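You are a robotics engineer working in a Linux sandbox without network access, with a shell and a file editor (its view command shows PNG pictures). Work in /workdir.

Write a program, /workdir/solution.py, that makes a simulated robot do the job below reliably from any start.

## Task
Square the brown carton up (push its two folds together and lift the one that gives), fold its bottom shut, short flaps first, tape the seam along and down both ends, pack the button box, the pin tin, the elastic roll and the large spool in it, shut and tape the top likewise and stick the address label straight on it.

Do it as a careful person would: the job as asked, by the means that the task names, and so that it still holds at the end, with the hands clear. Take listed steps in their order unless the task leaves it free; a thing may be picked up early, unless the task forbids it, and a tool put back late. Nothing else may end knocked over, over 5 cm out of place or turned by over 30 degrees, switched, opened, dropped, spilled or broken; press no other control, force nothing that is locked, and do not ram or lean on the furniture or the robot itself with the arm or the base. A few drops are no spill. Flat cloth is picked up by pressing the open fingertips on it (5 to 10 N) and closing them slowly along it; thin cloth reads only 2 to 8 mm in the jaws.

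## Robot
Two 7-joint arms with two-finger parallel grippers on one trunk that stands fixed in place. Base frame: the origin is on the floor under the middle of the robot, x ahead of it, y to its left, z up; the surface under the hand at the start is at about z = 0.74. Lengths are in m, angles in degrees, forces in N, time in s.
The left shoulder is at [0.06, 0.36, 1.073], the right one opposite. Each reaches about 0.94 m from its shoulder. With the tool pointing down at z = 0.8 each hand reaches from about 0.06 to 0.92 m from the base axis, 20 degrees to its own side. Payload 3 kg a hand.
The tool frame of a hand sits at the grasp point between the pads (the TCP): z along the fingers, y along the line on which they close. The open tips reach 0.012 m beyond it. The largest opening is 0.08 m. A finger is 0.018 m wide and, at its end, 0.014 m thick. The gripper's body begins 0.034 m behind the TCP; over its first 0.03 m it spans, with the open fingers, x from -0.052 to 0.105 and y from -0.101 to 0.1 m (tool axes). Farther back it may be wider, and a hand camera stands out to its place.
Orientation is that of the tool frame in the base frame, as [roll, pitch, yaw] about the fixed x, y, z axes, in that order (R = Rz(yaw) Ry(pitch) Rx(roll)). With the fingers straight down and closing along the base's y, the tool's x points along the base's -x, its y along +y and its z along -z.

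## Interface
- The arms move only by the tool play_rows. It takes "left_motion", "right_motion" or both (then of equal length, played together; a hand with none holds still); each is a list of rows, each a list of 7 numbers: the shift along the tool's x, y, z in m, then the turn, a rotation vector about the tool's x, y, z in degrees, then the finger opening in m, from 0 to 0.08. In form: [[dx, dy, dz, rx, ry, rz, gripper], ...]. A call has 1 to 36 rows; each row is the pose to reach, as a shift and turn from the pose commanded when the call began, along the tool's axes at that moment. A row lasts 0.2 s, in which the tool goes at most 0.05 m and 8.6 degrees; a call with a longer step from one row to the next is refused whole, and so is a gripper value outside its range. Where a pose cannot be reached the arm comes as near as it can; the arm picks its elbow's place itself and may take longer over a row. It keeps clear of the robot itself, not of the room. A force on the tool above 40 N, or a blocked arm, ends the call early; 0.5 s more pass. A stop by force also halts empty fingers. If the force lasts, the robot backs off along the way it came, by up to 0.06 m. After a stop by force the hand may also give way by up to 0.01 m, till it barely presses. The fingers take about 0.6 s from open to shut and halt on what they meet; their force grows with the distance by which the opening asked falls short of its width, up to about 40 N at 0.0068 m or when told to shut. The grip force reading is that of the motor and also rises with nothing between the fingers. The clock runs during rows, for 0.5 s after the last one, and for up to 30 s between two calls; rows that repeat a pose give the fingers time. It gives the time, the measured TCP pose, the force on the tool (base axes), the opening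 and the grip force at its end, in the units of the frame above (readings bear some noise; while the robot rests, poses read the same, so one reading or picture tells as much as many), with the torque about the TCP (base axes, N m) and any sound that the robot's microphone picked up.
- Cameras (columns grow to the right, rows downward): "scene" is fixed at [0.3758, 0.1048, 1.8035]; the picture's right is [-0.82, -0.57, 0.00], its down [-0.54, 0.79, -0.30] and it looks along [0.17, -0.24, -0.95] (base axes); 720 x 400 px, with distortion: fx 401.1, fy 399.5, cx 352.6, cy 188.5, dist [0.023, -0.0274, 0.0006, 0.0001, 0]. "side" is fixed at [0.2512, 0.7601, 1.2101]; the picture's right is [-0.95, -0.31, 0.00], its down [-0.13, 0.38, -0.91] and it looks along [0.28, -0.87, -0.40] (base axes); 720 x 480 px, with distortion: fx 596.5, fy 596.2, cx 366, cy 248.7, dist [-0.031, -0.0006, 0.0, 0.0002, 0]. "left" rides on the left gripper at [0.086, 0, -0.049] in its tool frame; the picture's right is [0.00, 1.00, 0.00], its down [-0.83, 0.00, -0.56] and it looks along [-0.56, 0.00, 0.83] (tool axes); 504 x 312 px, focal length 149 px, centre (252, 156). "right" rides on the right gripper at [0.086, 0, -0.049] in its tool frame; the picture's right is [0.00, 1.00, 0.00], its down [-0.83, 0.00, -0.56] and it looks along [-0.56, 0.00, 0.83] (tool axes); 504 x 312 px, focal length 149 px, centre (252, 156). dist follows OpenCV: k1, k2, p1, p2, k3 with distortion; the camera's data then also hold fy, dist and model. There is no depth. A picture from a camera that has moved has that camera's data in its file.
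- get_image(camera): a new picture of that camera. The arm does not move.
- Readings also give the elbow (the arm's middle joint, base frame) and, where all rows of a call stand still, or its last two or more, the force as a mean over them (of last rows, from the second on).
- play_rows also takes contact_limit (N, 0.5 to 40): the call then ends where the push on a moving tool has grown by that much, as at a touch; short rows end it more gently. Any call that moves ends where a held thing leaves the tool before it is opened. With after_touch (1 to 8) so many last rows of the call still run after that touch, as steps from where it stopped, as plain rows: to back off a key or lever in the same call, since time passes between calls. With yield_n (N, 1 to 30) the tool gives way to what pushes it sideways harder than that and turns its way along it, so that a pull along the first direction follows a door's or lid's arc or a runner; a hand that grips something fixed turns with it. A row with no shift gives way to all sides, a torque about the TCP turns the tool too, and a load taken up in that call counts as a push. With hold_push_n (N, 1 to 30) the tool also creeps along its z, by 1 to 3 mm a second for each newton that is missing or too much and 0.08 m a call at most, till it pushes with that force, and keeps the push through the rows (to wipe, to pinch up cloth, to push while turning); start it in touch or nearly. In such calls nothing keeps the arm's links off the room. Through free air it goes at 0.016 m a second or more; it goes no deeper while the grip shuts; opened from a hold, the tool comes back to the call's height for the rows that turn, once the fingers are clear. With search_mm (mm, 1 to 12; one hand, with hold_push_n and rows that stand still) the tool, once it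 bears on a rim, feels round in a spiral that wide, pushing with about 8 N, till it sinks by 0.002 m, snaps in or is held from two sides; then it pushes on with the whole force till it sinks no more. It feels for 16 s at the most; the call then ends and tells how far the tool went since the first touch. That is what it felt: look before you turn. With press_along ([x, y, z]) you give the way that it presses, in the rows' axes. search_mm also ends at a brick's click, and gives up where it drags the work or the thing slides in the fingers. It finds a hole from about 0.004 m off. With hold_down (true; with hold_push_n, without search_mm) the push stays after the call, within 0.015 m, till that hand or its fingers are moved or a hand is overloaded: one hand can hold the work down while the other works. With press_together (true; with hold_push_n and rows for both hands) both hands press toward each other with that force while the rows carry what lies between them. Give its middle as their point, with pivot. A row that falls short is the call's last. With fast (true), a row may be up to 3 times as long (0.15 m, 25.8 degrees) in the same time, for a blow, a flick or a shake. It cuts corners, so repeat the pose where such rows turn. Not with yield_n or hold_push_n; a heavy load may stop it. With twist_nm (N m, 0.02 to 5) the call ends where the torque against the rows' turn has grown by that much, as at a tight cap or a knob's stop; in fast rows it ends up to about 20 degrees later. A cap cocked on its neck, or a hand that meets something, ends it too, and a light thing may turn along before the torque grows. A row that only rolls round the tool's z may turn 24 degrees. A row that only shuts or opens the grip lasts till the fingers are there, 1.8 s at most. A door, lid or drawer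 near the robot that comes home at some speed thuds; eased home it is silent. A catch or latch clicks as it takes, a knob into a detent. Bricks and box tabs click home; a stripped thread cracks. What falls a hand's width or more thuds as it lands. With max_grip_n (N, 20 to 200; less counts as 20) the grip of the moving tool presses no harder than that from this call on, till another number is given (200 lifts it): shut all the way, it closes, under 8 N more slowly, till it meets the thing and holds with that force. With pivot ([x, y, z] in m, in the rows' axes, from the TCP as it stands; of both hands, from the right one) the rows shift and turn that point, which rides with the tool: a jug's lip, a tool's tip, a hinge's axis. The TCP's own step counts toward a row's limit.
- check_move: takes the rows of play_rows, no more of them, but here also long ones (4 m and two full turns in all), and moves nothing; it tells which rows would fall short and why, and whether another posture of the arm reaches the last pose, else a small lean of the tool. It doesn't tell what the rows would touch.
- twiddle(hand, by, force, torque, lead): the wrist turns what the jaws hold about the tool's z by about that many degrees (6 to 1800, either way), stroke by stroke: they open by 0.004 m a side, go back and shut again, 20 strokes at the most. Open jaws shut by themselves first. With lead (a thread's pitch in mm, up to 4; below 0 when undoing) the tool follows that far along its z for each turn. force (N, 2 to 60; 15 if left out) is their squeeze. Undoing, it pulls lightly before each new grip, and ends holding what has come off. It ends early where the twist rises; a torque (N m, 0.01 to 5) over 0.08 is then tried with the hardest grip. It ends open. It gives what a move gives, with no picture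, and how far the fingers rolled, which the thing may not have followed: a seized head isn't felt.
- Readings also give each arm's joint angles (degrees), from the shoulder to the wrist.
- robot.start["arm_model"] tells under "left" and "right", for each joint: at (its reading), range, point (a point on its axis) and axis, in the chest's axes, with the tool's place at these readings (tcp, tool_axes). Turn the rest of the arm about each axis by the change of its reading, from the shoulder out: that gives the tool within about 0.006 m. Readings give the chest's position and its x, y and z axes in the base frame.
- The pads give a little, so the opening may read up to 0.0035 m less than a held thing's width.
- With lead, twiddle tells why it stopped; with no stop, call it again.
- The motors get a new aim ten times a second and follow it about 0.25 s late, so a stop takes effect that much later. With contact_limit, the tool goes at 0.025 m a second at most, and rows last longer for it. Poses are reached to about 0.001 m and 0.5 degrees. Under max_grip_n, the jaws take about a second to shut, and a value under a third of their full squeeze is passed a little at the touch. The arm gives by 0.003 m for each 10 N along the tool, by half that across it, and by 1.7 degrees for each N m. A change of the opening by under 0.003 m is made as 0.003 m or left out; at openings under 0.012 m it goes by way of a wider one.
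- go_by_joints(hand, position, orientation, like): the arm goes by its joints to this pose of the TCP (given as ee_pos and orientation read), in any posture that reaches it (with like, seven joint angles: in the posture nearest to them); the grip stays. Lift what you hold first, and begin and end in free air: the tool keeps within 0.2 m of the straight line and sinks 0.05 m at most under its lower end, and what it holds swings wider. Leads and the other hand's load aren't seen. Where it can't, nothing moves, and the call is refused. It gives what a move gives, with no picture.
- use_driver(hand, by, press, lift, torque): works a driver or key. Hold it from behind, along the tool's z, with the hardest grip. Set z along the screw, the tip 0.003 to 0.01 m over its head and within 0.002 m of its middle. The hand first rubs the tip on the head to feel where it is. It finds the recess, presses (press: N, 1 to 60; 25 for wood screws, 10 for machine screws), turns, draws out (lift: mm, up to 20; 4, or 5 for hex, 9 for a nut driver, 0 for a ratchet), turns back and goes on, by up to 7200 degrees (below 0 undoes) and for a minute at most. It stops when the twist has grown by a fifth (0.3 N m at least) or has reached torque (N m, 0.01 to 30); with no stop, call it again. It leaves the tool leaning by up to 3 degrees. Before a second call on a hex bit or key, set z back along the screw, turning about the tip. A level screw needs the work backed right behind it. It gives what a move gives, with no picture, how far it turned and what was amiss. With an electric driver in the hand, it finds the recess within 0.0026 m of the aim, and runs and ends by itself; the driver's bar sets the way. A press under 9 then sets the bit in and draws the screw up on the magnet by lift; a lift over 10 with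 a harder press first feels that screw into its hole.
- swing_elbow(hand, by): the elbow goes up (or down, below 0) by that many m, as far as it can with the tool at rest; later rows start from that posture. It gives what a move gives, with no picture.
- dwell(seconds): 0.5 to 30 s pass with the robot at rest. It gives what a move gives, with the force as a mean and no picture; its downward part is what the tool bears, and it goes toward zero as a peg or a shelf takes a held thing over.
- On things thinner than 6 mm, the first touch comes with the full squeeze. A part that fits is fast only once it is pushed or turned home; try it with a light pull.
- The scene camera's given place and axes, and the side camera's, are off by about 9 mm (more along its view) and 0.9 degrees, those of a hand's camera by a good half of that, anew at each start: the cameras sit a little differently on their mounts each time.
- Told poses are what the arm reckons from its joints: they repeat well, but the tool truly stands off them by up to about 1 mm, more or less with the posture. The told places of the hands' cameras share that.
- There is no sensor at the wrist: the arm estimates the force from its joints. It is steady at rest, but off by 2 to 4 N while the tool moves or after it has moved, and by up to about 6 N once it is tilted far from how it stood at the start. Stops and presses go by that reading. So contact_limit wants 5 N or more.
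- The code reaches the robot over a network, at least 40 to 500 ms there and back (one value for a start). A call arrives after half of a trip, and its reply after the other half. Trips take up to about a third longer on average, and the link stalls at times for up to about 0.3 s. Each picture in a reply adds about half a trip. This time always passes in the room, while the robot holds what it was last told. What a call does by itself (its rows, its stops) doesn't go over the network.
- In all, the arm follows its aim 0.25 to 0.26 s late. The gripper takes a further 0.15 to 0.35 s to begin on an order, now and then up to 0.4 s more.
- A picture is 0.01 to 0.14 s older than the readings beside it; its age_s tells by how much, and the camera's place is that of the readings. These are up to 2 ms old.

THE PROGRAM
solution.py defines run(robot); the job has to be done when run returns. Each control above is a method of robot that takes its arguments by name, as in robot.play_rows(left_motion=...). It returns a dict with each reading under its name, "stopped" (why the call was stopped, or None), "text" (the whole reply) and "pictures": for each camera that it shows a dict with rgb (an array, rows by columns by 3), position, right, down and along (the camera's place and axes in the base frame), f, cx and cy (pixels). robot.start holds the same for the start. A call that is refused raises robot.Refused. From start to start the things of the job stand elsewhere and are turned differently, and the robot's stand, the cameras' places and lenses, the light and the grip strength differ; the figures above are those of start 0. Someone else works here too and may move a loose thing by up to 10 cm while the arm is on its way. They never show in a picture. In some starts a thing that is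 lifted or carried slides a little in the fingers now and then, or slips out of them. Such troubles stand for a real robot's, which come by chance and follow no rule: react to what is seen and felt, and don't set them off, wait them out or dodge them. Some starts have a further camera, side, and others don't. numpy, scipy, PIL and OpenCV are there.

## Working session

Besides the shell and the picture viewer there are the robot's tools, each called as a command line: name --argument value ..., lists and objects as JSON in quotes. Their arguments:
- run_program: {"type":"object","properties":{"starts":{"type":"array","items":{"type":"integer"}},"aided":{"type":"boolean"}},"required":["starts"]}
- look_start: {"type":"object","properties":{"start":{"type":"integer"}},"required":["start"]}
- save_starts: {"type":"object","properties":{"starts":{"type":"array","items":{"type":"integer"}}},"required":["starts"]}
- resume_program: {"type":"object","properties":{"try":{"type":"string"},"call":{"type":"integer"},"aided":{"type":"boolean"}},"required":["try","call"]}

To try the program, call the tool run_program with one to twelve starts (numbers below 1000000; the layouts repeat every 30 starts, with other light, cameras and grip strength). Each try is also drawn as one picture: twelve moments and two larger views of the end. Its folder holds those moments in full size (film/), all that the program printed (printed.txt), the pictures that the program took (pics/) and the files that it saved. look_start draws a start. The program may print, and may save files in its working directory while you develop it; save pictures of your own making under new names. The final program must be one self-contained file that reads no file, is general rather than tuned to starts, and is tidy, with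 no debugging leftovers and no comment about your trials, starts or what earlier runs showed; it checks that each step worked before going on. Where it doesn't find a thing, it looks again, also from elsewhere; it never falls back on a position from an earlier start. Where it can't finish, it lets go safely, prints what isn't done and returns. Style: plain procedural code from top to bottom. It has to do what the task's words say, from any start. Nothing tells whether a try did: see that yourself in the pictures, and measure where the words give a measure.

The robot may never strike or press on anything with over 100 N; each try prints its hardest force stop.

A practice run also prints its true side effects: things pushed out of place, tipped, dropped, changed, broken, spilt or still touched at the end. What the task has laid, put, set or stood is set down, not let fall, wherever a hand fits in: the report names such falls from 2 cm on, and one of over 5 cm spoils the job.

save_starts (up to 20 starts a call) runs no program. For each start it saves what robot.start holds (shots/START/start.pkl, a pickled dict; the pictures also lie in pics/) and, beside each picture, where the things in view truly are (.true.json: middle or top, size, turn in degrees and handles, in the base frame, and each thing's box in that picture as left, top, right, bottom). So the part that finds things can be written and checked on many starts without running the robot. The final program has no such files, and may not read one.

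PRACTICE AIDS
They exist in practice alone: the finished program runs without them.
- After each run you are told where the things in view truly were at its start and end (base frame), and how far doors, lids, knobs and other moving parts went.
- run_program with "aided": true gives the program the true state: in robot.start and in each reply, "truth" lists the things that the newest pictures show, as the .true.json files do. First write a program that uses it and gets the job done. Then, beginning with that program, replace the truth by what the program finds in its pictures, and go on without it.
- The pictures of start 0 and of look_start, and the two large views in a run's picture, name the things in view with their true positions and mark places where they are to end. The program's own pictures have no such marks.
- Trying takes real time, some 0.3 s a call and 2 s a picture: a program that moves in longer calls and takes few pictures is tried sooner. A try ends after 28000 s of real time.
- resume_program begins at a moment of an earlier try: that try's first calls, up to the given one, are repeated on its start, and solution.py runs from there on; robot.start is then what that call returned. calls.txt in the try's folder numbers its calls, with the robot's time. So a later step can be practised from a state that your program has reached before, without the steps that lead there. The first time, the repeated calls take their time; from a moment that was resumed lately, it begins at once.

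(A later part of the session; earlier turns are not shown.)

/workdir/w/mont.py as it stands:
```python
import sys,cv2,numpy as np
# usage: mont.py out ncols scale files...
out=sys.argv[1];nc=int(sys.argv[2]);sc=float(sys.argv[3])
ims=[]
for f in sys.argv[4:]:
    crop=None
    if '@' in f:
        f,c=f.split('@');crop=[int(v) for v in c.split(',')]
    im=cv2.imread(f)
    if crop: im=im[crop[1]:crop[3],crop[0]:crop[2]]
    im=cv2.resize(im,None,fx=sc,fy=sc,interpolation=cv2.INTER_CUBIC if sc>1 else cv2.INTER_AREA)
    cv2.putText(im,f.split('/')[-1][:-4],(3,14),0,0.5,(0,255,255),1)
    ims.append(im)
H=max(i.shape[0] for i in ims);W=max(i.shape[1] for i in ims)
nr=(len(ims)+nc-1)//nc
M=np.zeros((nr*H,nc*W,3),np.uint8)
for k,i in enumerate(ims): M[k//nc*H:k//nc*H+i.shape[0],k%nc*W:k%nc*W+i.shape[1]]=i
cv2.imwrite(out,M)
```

run_program --starts '[0,1,2,3]' --aided true

```text
start 0: the program ran to its end; ended at 22 s after 17 calls; force stops 0; side effects: none; picture: runs/049_start0/film.png
truly, at the start (base frame, m): brown carton middle [0.58, -0.15, 0.742], turned -90.0 degrees; button box middle [0.453, 0.183, 0.76], turned -11.0 degrees; brown carton inside top [0.535, -0.15, 0.813], turned -90.0 degrees; pin tin middle [0.554, 0.158, 0.758], turned -19.0 degrees; elastic roll middle [0.474, 0.268, 0.76], turned -14.0 degrees; large spool middle [0.575, 0.244, 0.776], turned -14.0 degrees; address label middle [0.719, 0.07, 0.815], turned -90.0 degrees; notions board middle [0.514, 0.213, 0.744], turned -14.0 degrees; grey cardigan middle [0.745, 0.309, 0.768], its own corners (two of the hem, then the upper outer ends) [[0.753, 0.383, 0.743], [0.815, 0.23, 0.743], [0.744, 0.255, 0.745], [0.688, 0.311, 0.742]], the middle of its top edge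 [0.802, 0.337, 0.742], 16% lying open; brown carton back top flap middle [0.666, -0.29, 0.751], turned to 0.0 degrees (shut 90.0, open 0.0); brown carton back wall middle [0.58, -0.29, 0.751], turned to 178.0 degrees (shut 90.0, open 0.0); brown carton back bottom flap middle [0.494, -0.29, 0.751], turned to 0.0 degrees (shut 90.0, open 0.0); label feeder middle [0.745, 0.07, 0.777], turned -90.0 degrees; brown carton front top flap middle [0.666, -0.15, 0.742], turned to 0.0 degrees (shut 90.0, open 0.0); brown carton left top flap middle [0.662, -0.12, 0.748], turned to 0.0 degrees (shut 90.0, open 0.0); brown carton left wall middle [0.58, -0.12, 0.748], turned to 2.0 degrees (shut 90.0, open 0.0)
truly, at the end (base frame, m): brown carton middle [0.58, -0.15, 0.742], turned -90.0 degrees; button box middle [0.453, 0.183, 0.76], turned -11.0 degrees; brown carton inside top [0.535, -0.15, 0.813], turned -90.0 degrees; pin tin middle [0.554, 0.158, 0.758], turned -19.0 degrees; elastic roll middle [0.474, 0.268, 0.76], turned -14.0 degrees; large spool middle [0.575, 0.244, 0.776], turned -14.0 degrees; address label middle [0.719, 0.07, 0.815], turned -90.0 degrees; red tape gun middle [0.61, -0.52, 0.769], turned 10.0 degrees; label feeder middle [0.745, 0.07, 0.777], turned -90.0 degrees; notions board middle [0.514, 0.213, 0.744], turned -14.0 degrees; brown carton right wall middle [0.58, -0.32, 0.744], turned to 2.0 degrees (shut 90.0, open 0.0); brown carton right bottom flap middle [0.498, -0.32, 0.744], turned to -0.0 degrees (shut 90.0, open 0.0); brown carton left wall middle [0.58, -0.12, 0.748], turned to 2.0 degrees (shut 90.0, open 0.0); brown carton back wall middle [0.58, -0.29, 0.751], turned to 178.0 degrees (shut 90.0, open 0.0); brown carton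 back bottom flap middle [0.494, -0.29, 0.751], turned to 0.0 degrees (shut 90.0, open 0.0); brown carton left top flap middle [0.662, -0.12, 0.748], turned to 0.0 degrees (shut 90.0, open 0.0)
truly, parts that move: brown carton back top flap turns from 90 (shut) to 0 (open) degrees: 0 at the start, 0 to 0 on the way, 0 at the end; brown carton back wall turns from 90 (shut) to 0 (open) degrees: 178 at the start, 178 to 178 on the way, 178 at the end; brown carton back bottom flap turns from 90 (shut) to 0 (open) degrees: 0 at the start, 0 to 0 on the way, 0 at the end; brown carton front top flap turns from 90 (shut) to 0 (open) degrees: 0 at the start, 0 to 0 on the way, 0 at the end; brown carton left top flap turns from 90 (shut) to 0 (open) degrees: 0 at the start, 0 to 0 on the way, 0 at the end; brown carton left wall turns from 90 (shut) to 0 (open) degrees: 2 at the start, 2 to 2 on the way, 2 at the end; brown carton front bottom flap turns from 90 (shut) to 0 (open) degrees: 0 at the start, 0 to 0 on the way, 0 at the end; brown carton left bottom flap turns from 90 (shut) to 0 (open) degrees: 0 at the start, 0 to 0 on the way, 0 at the end
#1 t=3 run:9 L[0.42 0.15 1.1 ] F[0 0 0] w79.9 j[ 16 -25 13 139 6 65 25] e1.39 R[ 0.42 -0.28 1.1 ] F[0 0 0] w79.9 j[ 8 -33 4 146 3 67 10] e1.38 
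#4 t=5 run:12 L[0.5 0.25 1.05] F[0 1 0] w79.9 j[ 9 -15 4 138 1 57 13] e1.40 R[ 0.509 -0.221 1.001] F[ 1 -2 0] w79.9 j[ 8 -8 9 139 2 49 16] e1.40 
#7 t=9 run:14 L[0.5 0.2 1.05] F[0 0 1] w79.9 j[ 16 -12 4 135 1 57 -21] e1.40 R[ 0.58 -0.35 1.02] F[ 0 -1 0] w79.9 j[ 4 -1 -3 128 0 54 -79] e1.39 
#10 t=12 run:16 L[ 0.549 -0.08 1.02 ] F[0 2 1] w79.9 j[ 28 22 16 96 -7 62 -34] e1.33 R[ 0.55 -0.519 0.931] F[0 1 2] w79.9 j[ -5 6 -13 134 3 40 -32] e1.38 
#13 t=15 run:18 L[0.484 0.213 0.95 ] F[ 1 -1 1] w79.9 j[ 16 -6 3 146 1 40 18] e1.40 
#15 t=20 run:20 L[0.594 0.106 0.935] F[0 0 1] w79.9 j[ 88 91 -100 103 83 107 118] e1.08 !! left hand out of reach, approached as far as the arm can: row 18 (row 18: joint 7 at its end (1 is at the shoulder); short by 0.006 m and 5.0 degrees)
#16 t=22 run:20 L[0.593 0.104 0.935] F[0 1 0] w79.9 j[ 86 99 -105 103 89 114 119] e1.05 !! left hand out of reach, approached as far as the arm can: row 1 (row 1: joint 2, 7 at its end (1 is at the shoulder); short by 0.008 m and 7.0 degrees)
{'brown carton': ([0.58, -0.15, 0.742], -90.0), 'button box': ([0.453, 0.183, 0.76], -11.0), 'brown carton inside': (None, -90.0), 'pin tin': ([0.554, 0.158, 0.758], -19.0), 'elastic roll': ([0.474, 0.268, 0.76], -14.0), 'large spool': ([0.575, 0.244, 0.776], -14.0), 'address label': ([0.719, 0.07, 0.815], -90.0), 'notions board': ([0.514, 0.213, 0.744], -14.0), 'grey cardigan': ([0.745, 0.309, 0.768], None), 'label feeder': ([0.745, 0.07, 0.777], -90.0), 'red tape gun': ([0.61, -0.52, 0.769], 10.0), 'orange shorts': ([0.725, -0.744, 0.782], None)}

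start 1: the program ran to its end; ended at 21 s after 17 calls; force stops 0; side effects: none; picture: runs/049_start1/film.png
truly, at the start (base frame, m): brown carton middle [0.622, -0.143, 0.742], turned -96.0 degrees; button box middle [0.599, 0.195, 0.76], turned -104.0 degrees; brown carton inside top [0.577, -0.138, 0.813], turned -96.0 degrees; pin tin middle [0.569, 0.095, 0.758], turned -112.0 degrees; elastic roll middle [0.683, 0.169, 0.76], turned -107.0 degrees; large spool middle [0.653, 0.07, 0.776], turned -107.0 degrees; address label middle [0.841, 0.005, 0.815], turned -64.0 degrees; notions board middle [0.626, 0.132, 0.744], turned -107.0 degrees; brown carton back wall middle [0.608, -0.282, 0.751], turned to 178.0 degrees (shut 90.0, open 0.0); brown carton back top flap middle [0.694, -0.291, 0.751], turned to 0.0 degrees (shut 90.0, open 0.0); brown carton left wall middle [0.625, -0.113, 0.748], turned to 2.0 degrees (shut 90.0, open 0.0); brown carton back bottom flap middle [0.522, -0.273, 0.751], turned to 0.0 degrees (shut 90.0, open 0.0); brown carton right wall middle [0.605, -0.312, 0.744], turned to 2.0 degrees (shut 90.0, open 0.0); brown carton front top flap middle [0.708, -0.151, 0.742], turned to 0.0 degrees (shut 90.0, open 0.0); brown carton left top flap middle [0.707, -0.121, 0.748], turned to 0.0 degrees (shut 90.0, open 0.0); grey cardigan middle [0.845, 0.259, 0.768], its own corners (two of the hem, then the upper outer ends) [[0.853, 0.333, 0.743], [0.915, 0.18, 0.743], [0.844, 0.205, 0.745], [0.788, 0.261, 0.742]], the middle of its top edge [0.903, 0.287, 0.742], 16% lying open
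truly, at the end (base frame, m): brown carton middle [0.622, -0.143, 0.742], turned -96.0 degrees; button box middle [0.599, 0.195, 0.76], turned -104.0 degrees; brown carton inside top [0.577, -0.138, 0.813], turned -96.0 degrees; pin tin middle [0.569, 0.095, 0.758], turned -112.0 degrees; elastic roll middle [0.683, 0.169, 0.76], turned -107.0 degrees; large spool middle [0.653, 0.07, 0.776], turned -107.0 degrees; address label middle [0.841, 0.005, 0.815], turned -64.0 degrees; notions board middle [0.626, 0.132, 0.744], turned -107.0 degrees; label feeder middle [0.864, 0.016, 0.777], turned -64.0 degrees; brown carton left top flap middle [0.707, -0.121, 0.748], turned to 0.0 degrees (shut 90.0, open 0.0); brown carton left wall middle [0.625, -0.113, 0.748], turned to 2.0 degrees (shut 90.0, open 0.0); red tape gun middle [0.726, -0.611, 0.769], turned 10.0 degrees; brown carton front top flap middle [0.708, -0.151, 0.742], turned to 0.0 degrees (shut 90.0, open 0.0); brown carton right wall middle [0.605, -0.312, 0.744], turned to 2.0 degrees (shut 90.0, open 0.0); brown carton right bottom flap middle [0.523, -0.304, 0.744], turned to -0.0 degrees (shut 90.0, open 0.0); brown carton left bottom flap middle [0.543, -0.104, 0.748], turned to 0.0 degrees (shut 90.0, open 0.0)
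truly, parts that move: brown carton back wall turns from 90 (shut) to 0 (open) degrees: 178 at the start, 178 to 178 on the way, 178 at the end; brown carton back top flap turns from 90 (shut) to 0 (open) degrees: 0 at the start, 0 to 0 on the way, 0 at the end; brown carton left wall turns from 90 (shut) to 0 (open) degrees: 2 at the start, 2 to 2 on the way, 2 at the end; brown carton back bottom flap turns from 90 (shut) to 0 (open) degrees: 0 at the start, 0 to 0 on the way, 0 at the end; brown carton right wall turns from 90 (shut) to 0 (open) degrees: 2 at the start, 2 to 2 on the way, 2 at the end; brown carton front top flap turns from 90 (shut) to 0 (open) degrees: 0 at the start, 0 to 0 on the way, 0 at the end; brown carton left top flap turns from 90 (shut) to 0 (open) degrees: 0 at the start, 0 to 0 on the way, 0 at the end; brown carton right bottom flap turns from 90 (shut) to 0 (open) degrees: -0 at the start, -0 to -0 on the way, -0 at the end
#1 t=2 run:9 L[0.421 0.15 1.1 ] F[0 0 0] w80.0 j[ 16 -25 13 139 6 65 25] e1.39 R[ 0.421 -0.279 1.1 ] F[1 0 0] w80.0 j[ 9 -33 3 146 2 67 11] e1.38 
#4 t=5 run:12 L[0.5 0.25 1.05] F[3 2 2] w80.0 j[ 9 -15 5 138 2 57 13] e1.40 R[ 0.544 -0.214 1. ] F[ 1 0 -1] w80.0 j[ 9 -2 7 132 0 50 16] e1.39 
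#7 t=9 run:14 L[0.5 0.2 1.049] F[0 0 1] w80.0 j[ 15 -12 5 136 1 57 -20] e1.40 R[ 0.615 -0.342 1.02 ] F[0 0 0] w80.0 j[ 1 4 0 121 0 55 -78] e1.38 
#10 t=12 run:16 L[ 0.585 -0.072 1.019] F[1 1 0] w80.0 j[ 27 26 15 91 -7 64 -36] e1.32 R[ 0.55 -0.52 0.93] F[ 1 0 -2] w80.0 j[ -7 6 -11 134 2 40 -31] e1.38 
#13 t=16 run:18 L[0.596 0.132 0.95 ] F[1 0 2] w80.0 j[ 22 14 1 119 0 47 23] e1.36 
#15 t=20 run:20 L[0.699 0.046 0.936] F[0 0 2] w80.0 j[ 68 77 -84 69 72 97 119] e1.14 !! left hand out of reach, approached as far as the arm can: row 16 (row 16: joint 7 at its end (1 is at the shoulder); short by 0.006 m and 5.0 degrees)
#16 t=21 run:20 L[0.699 0.046 0.936] F[-1 0 3] w80.0 j[ 68 84 -93 69 81 102 119] e1.11 !! left hand out of reach, approached as far as the arm can: row 1 (row 1: joint 7 at its end (1 is at the shoulder); short by 0.007 m and 7.0 degrees)
{'brown carton': ([0.622, -0.143, 0.742], -96.0), 'button box': ([0.599, 0.195, 0.76], -104.0), 'brown carton inside': (None, -96.0), 'pin tin': ([0.569, 0.095, 0.758], -112.0), 'elastic roll': ([0.683, 0.169, 0.76], -107.0), 'large spool': ([0.653, 0.07, 0.776], -107.0), 'address label': ([0.841, 0.005, 0.815], -64.0), 'notions board': ([0.626, 0.132, 0.744], -107.0), 'grey cardigan': ([0.845, 0.259, 0.768], None), 'red tape gun': ([0.726, -0.611, 0.769], 10.0), 'label feeder': ([0.864, 0.016, 0.777], -64.0)}

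start 2: the program ran to its end; ended at 20 s after 17 calls; force stops 0; side effects: none; picture: runs/049_start2/film.png
truly, at the start (base frame, m): brown carton middle [0.66, -0.128, 0.742], turned -76.0 degrees; button box middle [0.71, 0.101, 0.76], turned 95.0 degrees; brown carton inside top [0.617, -0.139, 0.813], turned -76.0 degrees; pin tin middle [0.706, 0.205, 0.758], turned 87.0 degrees; elastic roll middle [0.622, 0.098, 0.76], turned 92.0 degrees; large spool middle [0.618, 0.202, 0.776], turned 92.0 degrees; address label middle [0.836, 0.106, 0.815], turned -79.0 degrees; brown carton back bottom flap middle [0.609, -0.285, 0.751], turned to 0.0 degrees (shut 90.0, open 0.0); brown carton front bottom flap middle [0.577, -0.149, 0.742], turned to 0.0 degrees (shut 90.0, open 0.0); brown carton left bottom flap middle [0.573, -0.118, 0.748], turned to 0.0 degrees (shut 90.0, open 0.0); brown carton back wall middle [0.693, -0.264, 0.751], turned to 178.0 degrees (shut 90.0, open 0.0); brown carton left wall middle [0.653, -0.099, 0.748], turned to 2.0 degrees (shut 90.0, open 0.0); notions board middle [0.664, 0.151, 0.744], turned 92.0 degrees; brown carton back top flap middle [0.777, -0.244, 0.751], turned to 0.0 degrees (shut 90.0, open 0.0); brown carton left top flap middle [0.734, -0.08, 0.748], turned to 0.0 degrees (shut 90.0, open 0.0); brown carton front top flap middle [0.744, -0.108, 0.742], turned to 0.0 degrees (shut 90.0, open 0.0)
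truly, at the end (base frame, m): brown carton middle [0.66, -0.128, 0.742], turned -76.0 degrees; button box middle [0.71, 0.101, 0.76], turned 95.0 degrees; brown carton inside top [0.617, -0.139, 0.813], turned -76.0 degrees; pin tin middle [0.706, 0.205, 0.758], turned 87.0 degrees; elastic roll middle [0.622, 0.098, 0.76], turned 92.0 degrees; large spool middle [0.618, 0.202, 0.776], turned 92.0 degrees; address label middle [0.836, 0.106, 0.815], turned -79.0 degrees; notions board middle [0.664, 0.151, 0.744], turned 92.0 degrees; label feeder middle [0.862, 0.11, 0.777], turned -79.0 degrees; red tape gun middle [0.724, -0.459, 0.769], turned 13.0 degrees; brown carton left top flap middle [0.734, -0.08, 0.748], turned to 0.0 degrees (shut 90.0, open 0.0); brown carton right bottom flap middle [0.62, -0.313, 0.744], turned to -0.0 degrees (shut 90.0, open 0.0); brown carton left wall middle [0.653, -0.099, 0.748], turned to 2.0 degrees (shut 90.0, open 0.0); brown carton front top flap middle [0.744, -0.108, 0.742], turned to 0.0 degrees (shut 90.0, open 0.0); brown carton back bottom flap middle [0.609, -0.285, 0.751], turned to 0.0 degrees (shut 90.0, open 0.0); grey cardigan middle [0.845, 0.359, 0.768], its own corners (two of the hem, then the upper outer ends) [[0.853, 0.433, 0.743], [0.915, 0.28, 0.743], [0.844, 0.305, 0.745], [0.788, 0.361, 0.742]], the middle of its top edge [0.902, 0.387, 0.742], 16% lying open
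truly, parts that move: brown carton back bottom flap turns from 90 (shut) to 0 (open) degrees: 0 at the start, 0 to 0 on the way, 0 at the end; brown carton front bottom flap turns from 90 (shut) to 0 (open) degrees: 0 at the start, 0 to 0 on the way, 0 at the end; brown carton left bottom flap turns from 90 (shut) to 0 (open) degrees: 0 at the start, 0 to 0 on the way, 0 at the end; brown carton back wall turns from 90 (shut) to 0 (open) degrees: 178 at the start, 178 to 178 on the way, 178 at the end; brown carton left wall turns from 90 (shut) to 0 (open) degrees: 2 at the start, 2 to 2 on the way, 2 at the end; brown carton back top flap turns from 90 (shut) to 0 (open) degrees: 0 at the start, 0 to 0 on the way, 0 at the end; brown carton left top flap turns from 90 (shut) to 0 (open) degrees: 0 at the start, 0 to 0 on the way, 0 at the end; brown carton front top flap turns from 90 (shut) to 0 (open) degrees: 0 at the start, 0 to 0 on the way, 0 at the end
#1 t=2 run:9 L[0.421 0.151 1.099] F[ 0 -1 1] w80.0 j[ 13 -25 15 139 7 65 24] e1.39 R[ 0.419 -0.281 1.1 ] F[0 0 1] w80.0 j[ 11 -33 2 147 1 67 12] e1.38 
#4 t=5 run:12 L[0.5 0.249 1.05 ] F[1 0 0] w80.0 j[ 7 -15 7 138 2 57 13] e1.40 R[ 0.606 -0.197 1. ] F[2 0 0] w80.0 j[ 12 8 5 119 -1 53 17] e1.37 
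#7 t=9 run:14 L[0.5 0.2 1.051] F[ 1 0 -1] w80.0 j[ 13 -12 7 136 2 57 -21] e1.40 R[ 0.677 -0.326 1.021] F[ 0 0 -1] w80.0 j[ -2 15 6 107 -2 59 -76] e1.36 
#10 t=12 run:16 L[ 0.647 -0.056 1.02 ] F[ 0 0 -1] w80.0 j[ 24 34 15 78 -9 69 -40] e1.29 R[ 0.549 -0.52 0.93 ] F[ 0 1 -1] w80.0 j[-10 6 -8 134 1 40 -31] e1.38 
#13 t=15 run:18 L[0.634 0.151 0.951] F[ 1 -1 1] w80.0 j[ 20 19 0 112 0 49 20] e1.35 
#15 t=19 run:20 L[0.714 0.118 0.936] F[ 0 -1 0] w80.0 j[ 64 90 -100 73 87 107 119] e1.09 !! left hand out of reach, approached as far as the arm can: row 17 (row 17: joint 7 at its end (1 is at the shoulder); short by 0.003 m and 4.0 degrees)
#16 t=20 run:20 L[0.714 0.119 0.936] F[ 0 -1 0] w80.0 j[ 64 89 -100 73 87 107 119] e1.09 !! left hand out of reach, approached as far as the arm can: row 1 (row 1: joint 7 at its end (1 is at the shoulder); short by 0.005 m and 8.0 degrees)
{'brown carton': ([0.66, -0.128, 0.742], -76.0), 'button box': ([0.71, 0.101, 0.76], 95.0), 'brown carton inside': (None, -76.0), 'pin tin': ([0.706, 0.205, 0.758], 87.0), 'elastic roll': ([0.622, 0.098, 0.76], 92.0), 'large spool': ([0.618, 0.202, 0.776], 92.0), 'address label': ([0.836, 0.106, 0.815], -79.0), 'notions board': ([0.664, 0.151, 0.744], 92.0), 'red tape gun': ([0.724, -0.459, 0.769], 13.0), 'label feeder': ([0.862, 0.11, 0.777], -79.0), 'grey cardigan': ([0.845, 0.359, 0.768], None)}

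start 3: the program ran to its end; ended at 20 s after 17 calls; force stops 0; side effects: none; picture: runs/049_start3/film.png
truly, at the start (base frame, m): brown carton middle [0.576, -0.046, 0.742], turned -81.0 degrees; button box middle [0.533, 0.181, 0.76], turned 63.0 degrees; brown carton inside top [0.532, -0.052, 0.813], turned -81.0 degrees; pin tin middle [0.586, 0.271, 0.758], turned 55.0 degrees; elastic roll middle [0.458, 0.226, 0.76], turned 60.0 degrees; large spool middle [0.51, 0.315, 0.776], turned 60.0 degrees; address label middle [0.735, 0.158, 0.815], turned -95.0 degrees; notions board middle [0.522, 0.248, 0.744], turned 60.0 degrees; brown carton left bottom flap middle [0.49, -0.028, 0.748], turned to 0.0 degrees (shut 90.0, open 0.0); brown carton front bottom flap middle [0.49, -0.059, 0.742], turned to 0.0 degrees (shut 90.0, open 0.0); grey cardigan middle [0.745, 0.359, 0.768], its own corners (two of the hem, then the upper outer ends) [[0.753, 0.433, 0.743], [0.815, 0.28, 0.743], [0.744, 0.305, 0.745], [0.688, 0.361, 0.742]], the middle of its top edge [0.802, 0.387, 0.742], 16% lying open; brown carton left wall middle [0.571, -0.016, 0.748], turned to 2.0 degrees (shut 90.0, open 0.0); brown carton back bottom flap middle [0.512, -0.197, 0.751], turned to 0.0 degrees (shut 90.0, open 0.0); brown carton back wall middle [0.597, -0.184, 0.751], turned to 178.0 degrees (shut 90.0, open 0.0); brown carton left top flap middle [0.653, -0.003, 0.748], turned to 0.0 degrees (shut 90.0, open 0.0); brown carton front top flap middle [0.661, -0.032, 0.742], turned to 0.0 degrees (shut 90.0, open 0.0)
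truly, at the end (base frame, m): brown carton middle [0.576, -0.046, 0.742], turned -81.0 degrees; button box middle [0.533, 0.181, 0.76], turned 63.0 degrees; brown carton inside top [0.532, -0.052, 0.813], turned -81.0 degrees; pin tin middle [0.586, 0.271, 0.758], turned 55.0 degrees; elastic roll middle [0.458, 0.226, 0.76], turned 60.0 degrees; large spool middle [0.51, 0.315, 0.776], turned 60.0 degrees; address label middle [0.735, 0.158, 0.815], turned -95.0 degrees; red tape gun middle [0.591, -0.439, 0.769], turned 26.0 degrees; label feeder middle [0.76, 0.156, 0.777], turned -95.0 degrees; notions board middle [0.522, 0.248, 0.744], turned 60.0 degrees; brown carton left top flap middle [0.653, -0.003, 0.748], turned to 0.0 degrees (shut 90.0, open 0.0); brown carton left wall middle [0.571, -0.016, 0.748], turned to 2.0 degrees (shut 90.0, open 0.0); grey cardigan middle [0.745, 0.359, 0.768], its own corners (two of the hem, then the upper outer ends) [[0.753, 0.433, 0.743], [0.815, 0.28, 0.743], [0.744, 0.305, 0.745], [0.688, 0.361, 0.742]], the middle of its top edge [0.802, 0.387, 0.742], 16% lying open; brown carton front top flap middle [0.661, -0.032, 0.742], turned to 0.0 degrees (shut 90.0, open 0.0); brown carton right bottom flap middle [0.52, -0.226, 0.744], turned to -0.0 degrees (shut 90.0, open 0.0); brown carton left bottom flap middle [0.49, -0.028, 0.748], turned to 0.0 degrees (shut 90.0, open 0.0)
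truly, parts that move: brown carton left bottom flap turns from 90 (shut) to 0 (open) degrees: 0 at the start, 0 to 0 on the way, 0 at the end; brown carton front bottom flap turns from 90 (shut) to 0 (open) degrees: 0 at the start, 0 to 0 on the way, 0 at the end; brown carton left wall turns from 90 (shut) to 0 (open) degrees: 2 at the start, 2 to 2 on the way, 2 at the end; brown carton back bottom flap turns from 90 (shut) to 0 (open) degrees: 0 at the start, 0 to 0 on the way, 0 at the end; brown carton back wall turns from 90 (shut) to 0 (open) degrees: 178 at the start, 178 to 178 on the way, 178 at the end; brown carton left top flap turns from 90 (shut) to 0 (open) degrees: 0 at the start, 0 to 0 on the way, 0 at the end; brown carton front top flap turns from 90 (shut) to 0 (open) degrees: 0 at the start, 0 to 0 on the way, 0 at the end; brown carton back top flap turns from 90 (shut) to 0 (open) degrees: 0 at the start, 0 to 0 on the way, 0 at the end
#1 t=2 run:9 L[0.421 0.15 1.1 ] F[0 1 0] w79.9 j[ 15 -25 14 139 6 65 25] e1.39 R[ 0.421 -0.279 1.1 ] F[ 1 0 -1] w79.9 j[ 18 -33 -5 146 -3 67 15] e1.38 
#4 t=5 run:12 L[0.5 0.249 1.051] F[0 2 1] w79.9 j[ 9 -15 5 138 2 57 13] e1.40 R[ 0.517 -0.116 1.001] F[2 0 1] w79.9 j[ 24 0 4 130 0 50 28] e1.39 
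#7 t=9 run:14 L[0.5 0.2 1.05] F[0 1 0] w79.9 j[ 15 -12 5 135 1 57 -21] e1.40 R[ 0.587 -0.246 1.021] F[0 0 1] w79.9 j[ 15 2 -3 124 0 54 -68] e1.39 
#10 t=11 run:16 L[0.557 0.025 1.02 ] F[-3 2 0] w79.9 j[ 23 12 12 111 -3 58 -44] e1.36 R[ 0.54 -0.459 0.93 ] F[2 1 0] w79.9 j[ 3 3 -14 138 2 39 -25] e1.39 
#13 t=14 run:18 L[0.492 0.248 0.95 ] F[0 1 1] w79.9 j[ 12 -6 2 146 1 40 14] e1.40 
#15 t=19 run:20 L[0.614 0.175 0.934] F[ 1 -1 0] w79.9 j[ 81 93 -101 104 84 108 119] e1.07 !! left hand out of reach, approached as far as the arm can: row 19 (row 19: joint 7 at its end (1 is at the shoulder); short by 0.005 m and 5.0 degrees)
#16 t=20 run:20 L[0.614 0.176 0.934] F[1 0 0] w79.9 j[ 81 93 -101 104 84 108 119] e1.07 !! left hand out of reach, approached as far as the arm can: row 1 (row 1: joint 7 at its end (1 is at the shoulder); short by 0.008 m and 8.0 degrees)
{'brown carton': ([0.576, -0.046, 0.742], -81.0), 'button box': ([0.533, 0.181, 0.76], 63.0), 'brown carton inside': (None, -81.0), 'pin tin': ([0.586, 0.271, 0.758], 55.0), 'elastic roll': ([0.458, 0.226, 0.76], 60.0), 'large spool': ([0.51, 0.315, 0.776], 60.0), 'address label': ([0.735, 0.158, 0.815], -95.0), 'notions board': ([0.522, 0.248, 0.744], 60.0), 'grey cardigan': ([0.745, 0.359, 0.768], None), 'red tape gun': ([0.591, -0.439, 0.769], 26.0), 'orange shorts': ([0.725, -0.694, 0.782], None), 'label feeder': ([0.76, 0.156, 0.777], -95.0)}
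```

```bash
cd /workdir; grep -h "j=" runs/027_start0/printed.txt runs/028_start0/printed.txt runs/038_start0/printed.txt runs/039_start0/printed.txt runs/042_start0/printed.txt | sed 's/err=.*w=/ /' | tr -s ' ' | cut -c1-110 | head -90; python3 w/mont.py /tmp/m.png 4 0.8 runs/049_start1/p*.png
```

```text
t=102.5 L p=[ 0.5739 -0.035 0.8429] 0.0401 j=[ 14 39 11 114 106 60 -1]
t=102.5 R p=[ 0.566 -0.2856 0.843 ] 0.0401 j=[ 0 34 -14 125 85 86 -4]
t=104.5 L p=[ 0.5751 -0.0425 0.842 ] 0.0401 j=[ 15 40 12 113 106 59 0]
t=104.5 R p=[ 0.5674 -0.278 0.8436] 0.0401 j=[ 1 33 -13 126 86 85 -4]
t=106.4 L p=[ 0.5752 -0.0428 0.922 ] 0.0401 j=[ 14 29 13 117 105 58 6]
t=106.4 R p=[ 0.567 -0.278 0.9232] 0.0401 j=[ 1 21 -14 130 83 85 3]
t=110.4 L p=[ 0.6181 -0.0445 0.9045] 0.0401 j=[ 11 46 11 96 84 77 106]
t=110.4 R p=[ 0.6096 -0.2794 0.9058] 0.0401 j=[ 0 40 -14 105 73 105 96]
t=111.9 L p=[ 0.619 -0.0458 0.8965] 0.0398 j=[ 12 45 10 97 84 73 105]
t=111.9 R p=[ 0.6104 -0.2823 0.8836] 0.0398 j=[ 0 44 -15 103 74 105 94]
t=113.2 L p=[ 0.6197 -0.0463 0.8956] 0.0401 j=[ 12 45 11 97 84 73 104]
t=113.2 R p=[ 0.6104 -0.2829 0.8787] 0.0401 j=[ 0 44 -15 103 74 105 94]
t=115.1 L p=[ 0.6186 -0.0439 0.8945] 0.0401 j=[ 12 45 11 97 83 73 103]
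t=115.1 R p=[ 0.6095 -0.2883 0.8741] 0.0401 j=[ -1 45 -15 102 73 106 94]
t=116.8 L p=[ 0.6181 -0.008 0.9721] 0.0401 j=[ 6 37 12 101 83 81 109]
t=116.8 R p=[ 0.6065 -0.3166 0.9732] 0.0401 j=[ -3 34 -17 105 70 110 101]
t=121.4 L p=[ 0.5942 -0.0121 1.0118] 0.0 j=[ 12 16 16 115 64 44 -19]
t=121.4 R p=[ 0.5837 -0.3188 1.0121] 0.0 j=[ 2 6 -11 125 52 71 -38]
t=122.5 L p=[ 0.5927 -0.0332 0.9622] 0.0 j=[ 16 22 15 113 68 40 -24]
t=122.5 R p=[ 0.5842 -0.2991 0.9626] 0.0 j=[ 3 11 -10 126 56 66 -42]
t=124.7 L p=[ 0.5918 -0.083 0.952 ] 0.0 j=[ 20 27 17 108 67 36 -21]
t=124.7 R p=[ 0.5859 -0.2501 0.951 ] 0.0 j=[ 6 11 -7 127 60 61 -41]
t=126.9 L p=[ 0.5916 -0.0984 0.9324] 0.0 j=[ 21 30 18 106 68 33 -22]
t=126.9 R p=[ 0.5868 -0.2347 0.9317] 0.0 j=[ 7 14 -5 127 62 58 -42]
t=130.8 L p=[ 0.5925 -0.0434 0.9623] 0.0 j=[ 16 23 16 112 67 39 -23]
t=130.8 R p=[ 0.5849 -0.2892 0.9626] 0.0 j=[ 3 10 -9 127 57 65 -42]
t=134.6 L p=[ 0.5908 -0.102 0.923 ] 0.0 j=[ 20 32 18 106 68 32 -23]
t=134.6 R p=[ 0.5867 -0.2322 0.9216] 0.0 j=[ 6 15 -4 127 63 58 -44]
t=138.4 L p=[ 0.5924 -0.0437 0.9625] 0.0 j=[ 16 23 17 112 67 39 -23]
t=138.4 R p=[ 0.5842 -0.2893 0.9623] 0.0 j=[ 2 10 -8 127 57 65 -42]
t=139.4 L p=[ 0.5933 -0.0234 0.9619] 0.0 j=[ 14 22 16 114 67 40 -24]
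t=139.4 R p=[ 0.5841 -0.3092 0.962 ] 0.0 j=[ 1 11 -9 126 56 66 -42]
t=223.1 L p=[ 0.6873 -0.1287 0.8963] 0.0418 j=[ 30 63 16 47 -15 72 -48]
t=224.5 L p=[ 0.6855 -0.1284 0.8956] 0.0306 j=[ 30 62 16 48 -15 71 -47]
t=226.1 L p=[ 0.6886 -0.1283 0.8953] 0.0214 j=[ 30 63 16 46 -15 72 -48]
t=239.7 L p=[ 0.5054 -0.1278 0.8955] 0.0418 j=[ 30 33 20 101 -14 48 -34]
t=241.1 L p=[ 0.5067 -0.1281 0.8955] 0.0299 j=[ 30 33 20 101 -14 48 -34]
t=242.6 L p=[ 0.5026 -0.1281 0.895 ] 0.0211 j=[ 30 33 20 102 -14 48 -34]
t=256.5 L p=[ 0.5901 -0.0914 0.9742] 0.0 j=[ -9 35 50 110 55 25 -108]
t=256.5 R p=[ 0.5882 -0.2397 0.9746] 0.0 j=[ 13 12 -16 126 66 68 -134]
t=257.9 L p=[ 0.5901 -0.1062 0.9688] 0.0 j=[ -6 37 50 109 54 23 -107]
t=257.9 R p=[ 0.5883 -0.2247 0.9695] 0.0 j=[ 14 12 -14 126 67 67 -133]
t=259.8 L p=[ 0.5906 -0.1254 0.953 ] 0.0 j=[ -3 40 48 106 53 21 -107]
t=259.8 R p=[ 0.5883 -0.205 0.9536] 0.0 j=[ 15 14 -13 126 70 65 -134]
t=261.6 L p=[ 0.5888 -0.1375 0.9343] 0.0 j=[ -1 43 48 104 52 19 -108]
t=261.6 R p=[ 0.5883 -0.1938 0.9355] 0.0 j=[ 15 16 -12 126 72 64 -136]
t=263.0 L p=[ 0.5888 -0.1401 0.9277] 0.0 j=[ -1 45 48 104 52 19 -109]
t=263.0 R p=[ 0.5886 -0.1912 0.9275] 0.0 j=[ 15 17 -12 126 73 63 -138]
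t=271.7 L p=[ 0.5892 -0.1086 0.9681] 0.0 j=[ -7 37 50 109 53 23 -106]
t=271.7 R p=[ 0.5884 -0.2221 0.9683] 0.0 j=[ 13 12 -14 126 67 67 -133]
t=278.1 L p=[ 0.517 -0.1637 1.0089] 0.0401 j=[ 51 21 -6 122 -22 -14 -160]
t=278.1 R p=[ 0.55 -0.5003 0.9493] 0.0496 j=[ 2 4 -18 134 2 43 -29]
t=281.3 L p=[ 0.5164 -0.1649 0.9282] 0.0401 j=[ 54 32 -9 122 -14 -24 -166]
t=318.5 R p=[ 0.6722 -0.1659 1.1498] 0.0218 j=[ 5 21 -8 103 89 97 46]
t=323.1 R p=[ 0.6727 -0.1662 1.1192] 0.0218 j=[ 7 23 -10 103 89 98 43]
t=324.8 R p=[ 0.6731 -0.1648 1.1188] 0.0218 j=[ 7 23 -10 103 89 98 44]
t=326.8 R p=[ 0.6484 -0.1657 1.1187] 0.0218 j=[ 7 19 -10 109 89 97 41]
t=329.0 R p=[ 0.6241 -0.1676 1.1188] 0.0218 j=[ 7 16 -10 114 88 97 40]
t=331.2 R p=[ 0.6239 -0.1679 1.138 ] 0.0218 j=[ 7 14 -10 114 88 97 42]
```

View /tmp/m.png

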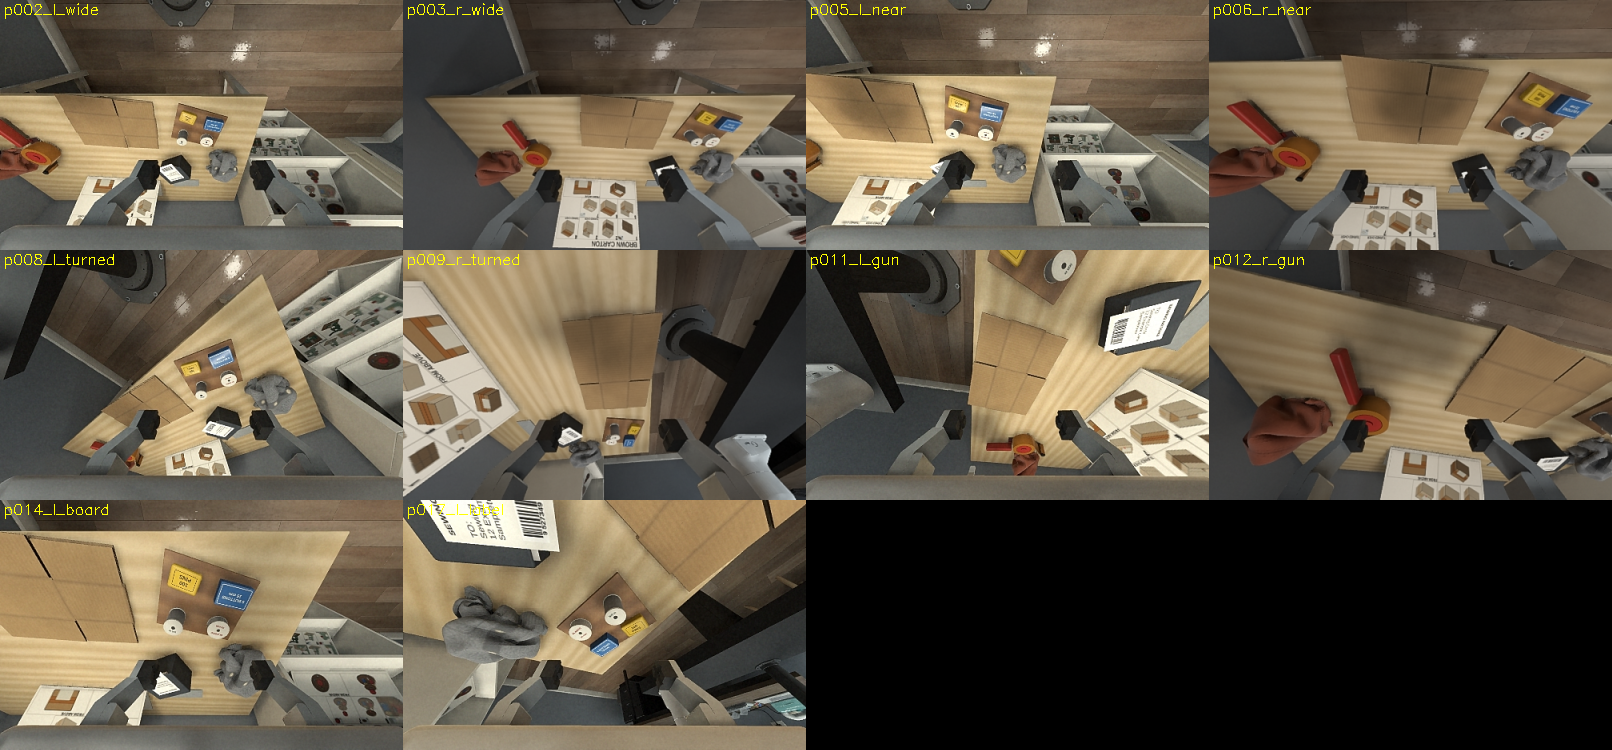

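```bash
cd /workdir; for r in 013 014 015; do grep -h -v "^\[" runs/${r}_start0/printed.txt | sed 's/j=.*//; s/ B[a-z]=[-0-9]*//g; s/ T[a-z]=[-0-9]*//g' | tr -s ' ' | cut -c1-110 | paste - - | cut -c1-200; done; head -30 runs/031_start0/solution.py runs/033_start0/solution.py| cut -c1-200
```

```text
t=41.6 R p=[ 0.5801 -0.3796 0.8147] err=3.6mm/0.4 F=[ 0.4 -8.4 1.1] w=0.0 	TRUTH 30 C [0.581, -0.144, 0.742] yaw -90.0 tilt 0 Wb=155 Wl=25
t=43.8 R p=[ 0.5806 -0.361 0.844 ] err=5.0mm/0.4 F=[ -2. -11. 6.6] w=0.0 	TRUTH 45 C [0.581, -0.144, 0.742] yaw -90.0 tilt 0 Wb=141 Wl=39
t=46.6 R p=[ 0.5798 -0.3892 0.7929] err=2.0mm/0.6 F=[ 2.2 -4.2 1.1] w=0.0 	TRUTH 20 C [0.581, -0.145, 0.742] yaw -90.0 tilt 0 Wb=164 Wl=16
TRUTH C [0.581, -0.145, 0.742] yaw -90.0 tilt 0 Wb=164 Wl=16	t=53.1 R p=[ 0.5807 -0.3617 0.8436] err=5.5mm/0.4 F=[ -1.2 -11.4 6.7] w=0.0 
TRUTH 45 C [0.581, -0.144, 0.742] yaw -90.0 tilt 0 Wb=141 Wl=39	TRUTH C [0.581, -0.144, 0.742] yaw -90.0 tilt 0 Wb=141 Wl=39
restored state of t= 53.1 now 53.2	t=54.9 R p=[ 0.5811 -0.3502 0.8559] err=7.3mm/0.5 F=[ -0.9 -13.4 10.9] w=0.0 
TRUTH 52 C [0.581, -0.144, 0.742] yaw -90.0 tilt 0 Wb=134 Wl=46	t=56.7 L p=[ 0.5813 -0.0289 0.7553] err=5.8mm/0.6 F=[-0.7 9. 0.1] w=0.0 
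TRUTH C [0.581, -0.142, 0.745] yaw -90.0 tilt 2 Wb=133 Wl=47	t=58.6 R p=[ 0.5814 -0.3304 0.8704] err=9.1mm/0.5 F=[ -1.5 -12. 14.4] w=0.0 
TRUTH 62 C [0.581, -0.142, 0.745] yaw -90.0 tilt 2 Wb=123 Wl=57	t=60.4 R p=[ 0.5813 -0.3073 0.8829] err=11.9mm/0.8 F=[ -2.3 -12.3 24.6] w=0.0 
TRUTH 72 C [0.581, -0.142, 0.745] yaw -90.0 tilt 2 Wb=112 Wl=68	t=62.0 R p=[ 0.582 -0.2867 0.8901] err=14.6mm/1.0 F=[ -4.6 -10.2 31.1] w=0.0 
TRUTH 80 C [0.581, -0.142, 0.746] yaw -90.0 tilt 2 Wb=103 Wl=77	t=63.4 R p=[ 0.5832 -0.2883 0.8903] err=26.3mm/0.2 F=[-0.4 -2.5 4.5] w=0.0 
 !! stops so far: 1, the hardest at 41 N | stopped in row 2 (right hand): the force on the tool passed its lim	TRUTH 70 C [0.582, -0.142, 0.745] yaw -90.0 tilt 2 Wb=104 Wl=76
t=65.2 R p=[ 0.5821 -0.3315 0.8678] err=6.9mm/0.6 F=[ 0.3 -11.3 13.5] w=0.0 	 !! stops so far: 1, the hardest at 41 N
TRUTH 60 C [0.582, -0.139, 0.745] yaw -90.0 tilt 2 Wb=125 Wl=55	t=67.0 R p=[ 0.581 -0.3496 0.8512] err=2.7mm/0.3 F=[ 0.3 -7.2 7.4] w=0.0 
 !! stops so far: 1, the hardest at 41 N	TRUTH 50 C [0.582, -0.139, 0.745] yaw -90.0 tilt 2 Wb=135 Wl=45
t=68.8 R p=[ 0.5794 -0.3653 0.8332] err=1.1mm/0.1 F=[ 0.7 -2.8 2.9] w=0.0 	 !! stops so far: 1, the hardest at 41 N
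TRUTH 40 C [0.582, -0.14, 0.744] yaw -91.0 tilt 1 Wb=145 Wl=35	t=70.7 R p=[ 0.5792 -0.3776 0.8141] err=1.3mm/0.1 F=[ 1.1 -1.5 2. ] w=0.0 
 !! stops so far: 1, the hardest at 41 N	TRUTH 30 C [0.581, -0.141, 0.744] yaw -91.0 tilt 1 Wb=154 Wl=26
restored state of t= 60.4 now 60.4	t=62.0 R p=[ 0.5807 -0.2848 0.8915] err=5.7mm/0.7 F=[-0.2 -4.3 13.8] w=0.0 
TRUTH 78 C [0.581, -0.143, 0.746] yaw -90.0 tilt 2 Wb=101 Wl=79 Wr=79	t=63.8 L p=[ 0.5795 -0.0145 0.7671] err=1.4mm/0.6 F=[-3.7 -4.4 2.8] w=0.0 
TRUTH C [0.581, -0.143, 0.742] yaw -90.0 tilt 0 Wb=104 Wl=76 Wr=76	t=65.6 L p=[0.5811 0.0374 0.9657] err=2.2mm/0.5 F=[-0.1 -0.9 1.1] w=0.0 
TRUTH C [0.58, -0.142, 0.742] yaw -90.0 tilt 0 Wb=104 Wl=76 Wr=76	t=67.6 R p=[ 0.5805 -0.2548 0.8953] err=5.4mm/0.8 F=[-2. -1.2 12.4] w=0.0 
TRUTH 90 C [0.58, -0.142, 0.742] yaw -90.0 tilt 0 Wb=92 Wl=88 Wr=88	t=69.6 R p=[ 0.5804 -0.2256 0.8935] err=6.1mm/0.9 F=[ 1. -0.5 12. ] w=0.0 
TRUTH 102 C [0.58, -0.142, 0.742] yaw -90.0 tilt 0 Wb=80 Wl=100 Wr=100	t=71.6 R p=[ 0.5801 -0.1977 0.8862] err=7.2mm/1.0 F=[ 1.3 2.4 12.6] w=0.0 
TRUTH 114 C [0.58, -0.142, 0.742] yaw -90.0 tilt 0 Wb=68 Wl=112 Wr=112	t=73.7 R p=[ 0.5787 -0.1729 0.8681] err=3.2mm/0.9 F=[0.4 2.5 3.9] w=0.0 
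TRUTH 126 C [0.579, -0.15, 0.742] yaw -90.0 tilt 0 Wb=52 Wl=128 Wr=128	t=75.7 R p=[ 0.5798 -0.157 0.8566] err=11.3mm/0.6 F=[ -2.1 -11.4 21.5] w=0.0 
TRUTH 138 C [0.579, -0.147, 0.742] yaw -91.0 tilt 0 Wb=45 Wl=135 Wr=135	t=76.8 R p=[ 0.5809 -0.1522 0.8582] err=38.6mm/0.7 F=[-2.2 -2. 6.6] w=0.0 
 !! stops so far: 1, the hardest at 50 N | stopped in row 3 (right hand): the force on the tool passed its lim	TRUTH 150 C [0.583, -0.142, 0.743] yaw -92.0 tilt 1 Wb=45 Wl=135 Wr=135
t=78.0 R p=[ 0.5836 -0.1499 0.8571] err=11.4mm/0.1 F=[-4.3 -2.4 5. ] w=0.0 	 !! stops so far: 2, the hardest at 50 N | stopped in row 2 (right hand): the force on the tool passed its lim
TRUTH 138 C [0.584, -0.14, 0.742] yaw -92.0 tilt 0 Wb=45 Wl=135	t=80.1 R p=[ 0.5806 -0.1726 0.8645] err=1.2mm/0.1 F=[-0.9 -0.8 2.6] w=0.0 
 !! stops so far: 2, the hardest at 50 N	TRUTH 126 C [0.581, -0.154, 0.742] yaw -93.0 tilt 0 Wb=50 Wl=130
t=82.1 R p=[ 0.581 -0.1972 0.8795] err=1.5mm/0.3 F=[-0.8 0.7 4.1] w=0.0 	 !! stops so far: 2, the hardest at 50 N
TRUTH 114 C [0.582, -0.155, 0.742] yaw -92.0 tilt 0 Wb=61 Wl=119	t=84.1 R p=[ 0.5806 -0.2237 0.8888] err=2.2mm/0.3 F=[0.4 2.3 7.5] w=0.0 
 !! stops so far: 2, the hardest at 50 N	TRUTH 102 C [0.582, -0.159, 0.742] yaw -92.0 tilt 0 Wb=71 Wl=109
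t=86.1 R p=[ 0.5806 -0.253 0.8945] err=4.6mm/0.4 F=[-3.2 1.2 14.1] w=0.0 	 !! stops so far: 2, the hardest at 50 N
TRUTH 90 C [0.583, -0.159, 0.742] yaw -92.0 tilt 0 Wb=83 Wl=97	t=88.2 R p=[ 0.5802 -0.2811 0.8947] err=8.1mm/0.5 F=[-7.1 -2.3 20.3] w=0.0 
 !! stops so far: 2, the hardest at 50 N	TRUTH 78 C [0.583, -0.159, 0.742] yaw -92.0 tilt 0 Wb=95 Wl=85
==> runs/031_start0/solution.py <==
import sys;sys.path.insert(0,'/workdir/w')
from lib import *
def run(robot):
    init(robot)
    def sweep(a,b,P):
        L=[P(g) for g in np.linspace(a,b,int(abs(b-a)/8)+2)[1:]]
        move(left=[l['left'] for l in L],right=[l['right'] for l in L],hold=2);show(b)
    c=V(0.588,-0.167,0.968)
    go('left',V(0.58,0.12,1.06),quiet=True)
    def Pn(a,dz=0): return (c+rot(Z,-a)@V(0.072,0,dz),down(89-a))
    move(right=Pn(0,0.06)+(0.04,),quiet=True);move(right=Pn(0));grip('right',0.0)
    move(right=[Pn(a,0.001) for a in range(0,90,6)]+[Pn(89)],hold=2);show()
    grip('right',0.03,quiet=True);rel('right',V(0,0,0.05),quiet=True);show()
    T=truth()
    for n,t in T.items():
        if 'bottom flap' in n: print(n,t['centre'],t['pivot'],t['axis'])
    hf=V(0.588,-0.167+0.0715,0.912);hb=V(0.588,-0.167-0.0715,0.912)
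    RL=rot(X,-48)@down(0);RR=rot(X,48)@down(0)
    def Q(g,r=0.05,gap=0): return dict(left=(on_flap(hf,Y,g,r,RL,gap),RL,0.0),right=(on_flap(hb,-Y,g,r,RR,gap),RR,0.0))
    q=Q(0,gap=0.02)
    move(**{h:(q[h][0]+0.05*Z,)+q[h][1:] for h in q},quiet=True)
    move(**q,quiet=True)
    for a in range(0,60,15):
        sweep(a,a+15,Q)
        if a==15: pic('side','s1')
    pic('side','s2')

==> runs/033_start0/solution.py <==
import sys;sys.path.insert(0,'/workdir/w')
from lib import *
def run(robot):
    init(robot)
    c=V(0.589,-0.168,0.912)
    hf=c+0.072*Y;hb=c-0.072*Y
    RL=rot(X,-55)@down(-90);RR=rot(X,55)@down(90)
    def sweep(h,a,b,r=0.048):
        hh,o,R=(hf,Y,RL) if h=='left' else (hb,-Y,RR)
        move(**{h:[(on_flap(hh,o,g,r,R),R,0.0) for g in np.linspace(a,b,int(abs(b-a)/8)+2)[1:]]},hold=2);show(b)
    move(right=[(V(0.59,-0.34,1.03),down(45),0.0),(on_flap(hb,-Y,0,0.048,RR,0.03),RR)],left=[(V(0.59,0.05,1.06),down(-45),0.08),(c+V(0,0.033,0.1),down(-90))])
    go('left',c+V(0,0.033,0.05),quiet=True)
    go('left',c+V(0,0.033,0.005),v=0.01,hold=2);show()
    pic('side','s1')
    go('right',on_flap(hb,-Y,0,0.048,RR,0.003),quiet=True)
    sweep('right',0,30);sweep('right',30,60);sweep('right',60,100)
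    pic('side','s2')
    move(left=[(c+V(0,0.04,0.1),None),(c+V(0,0.13,0.1),RL,0.0),(on_flap(hf,Y,0,0.048,RL,0.01),RL)]);show()
    sweep('left',0,45);sweep('left',45,100)
    pic('side','s3')
    dwell(5)
    move(left=[(on_flap(hf,Y,g,0.048,RL),RL) for g in(75,50,25,0)],right=[(on_flap(hb,-Y,g,0.048,RR),RR) for g in(75,50,25,0)],v=0.01,hold=2);show()
    pic('side','s4')
```

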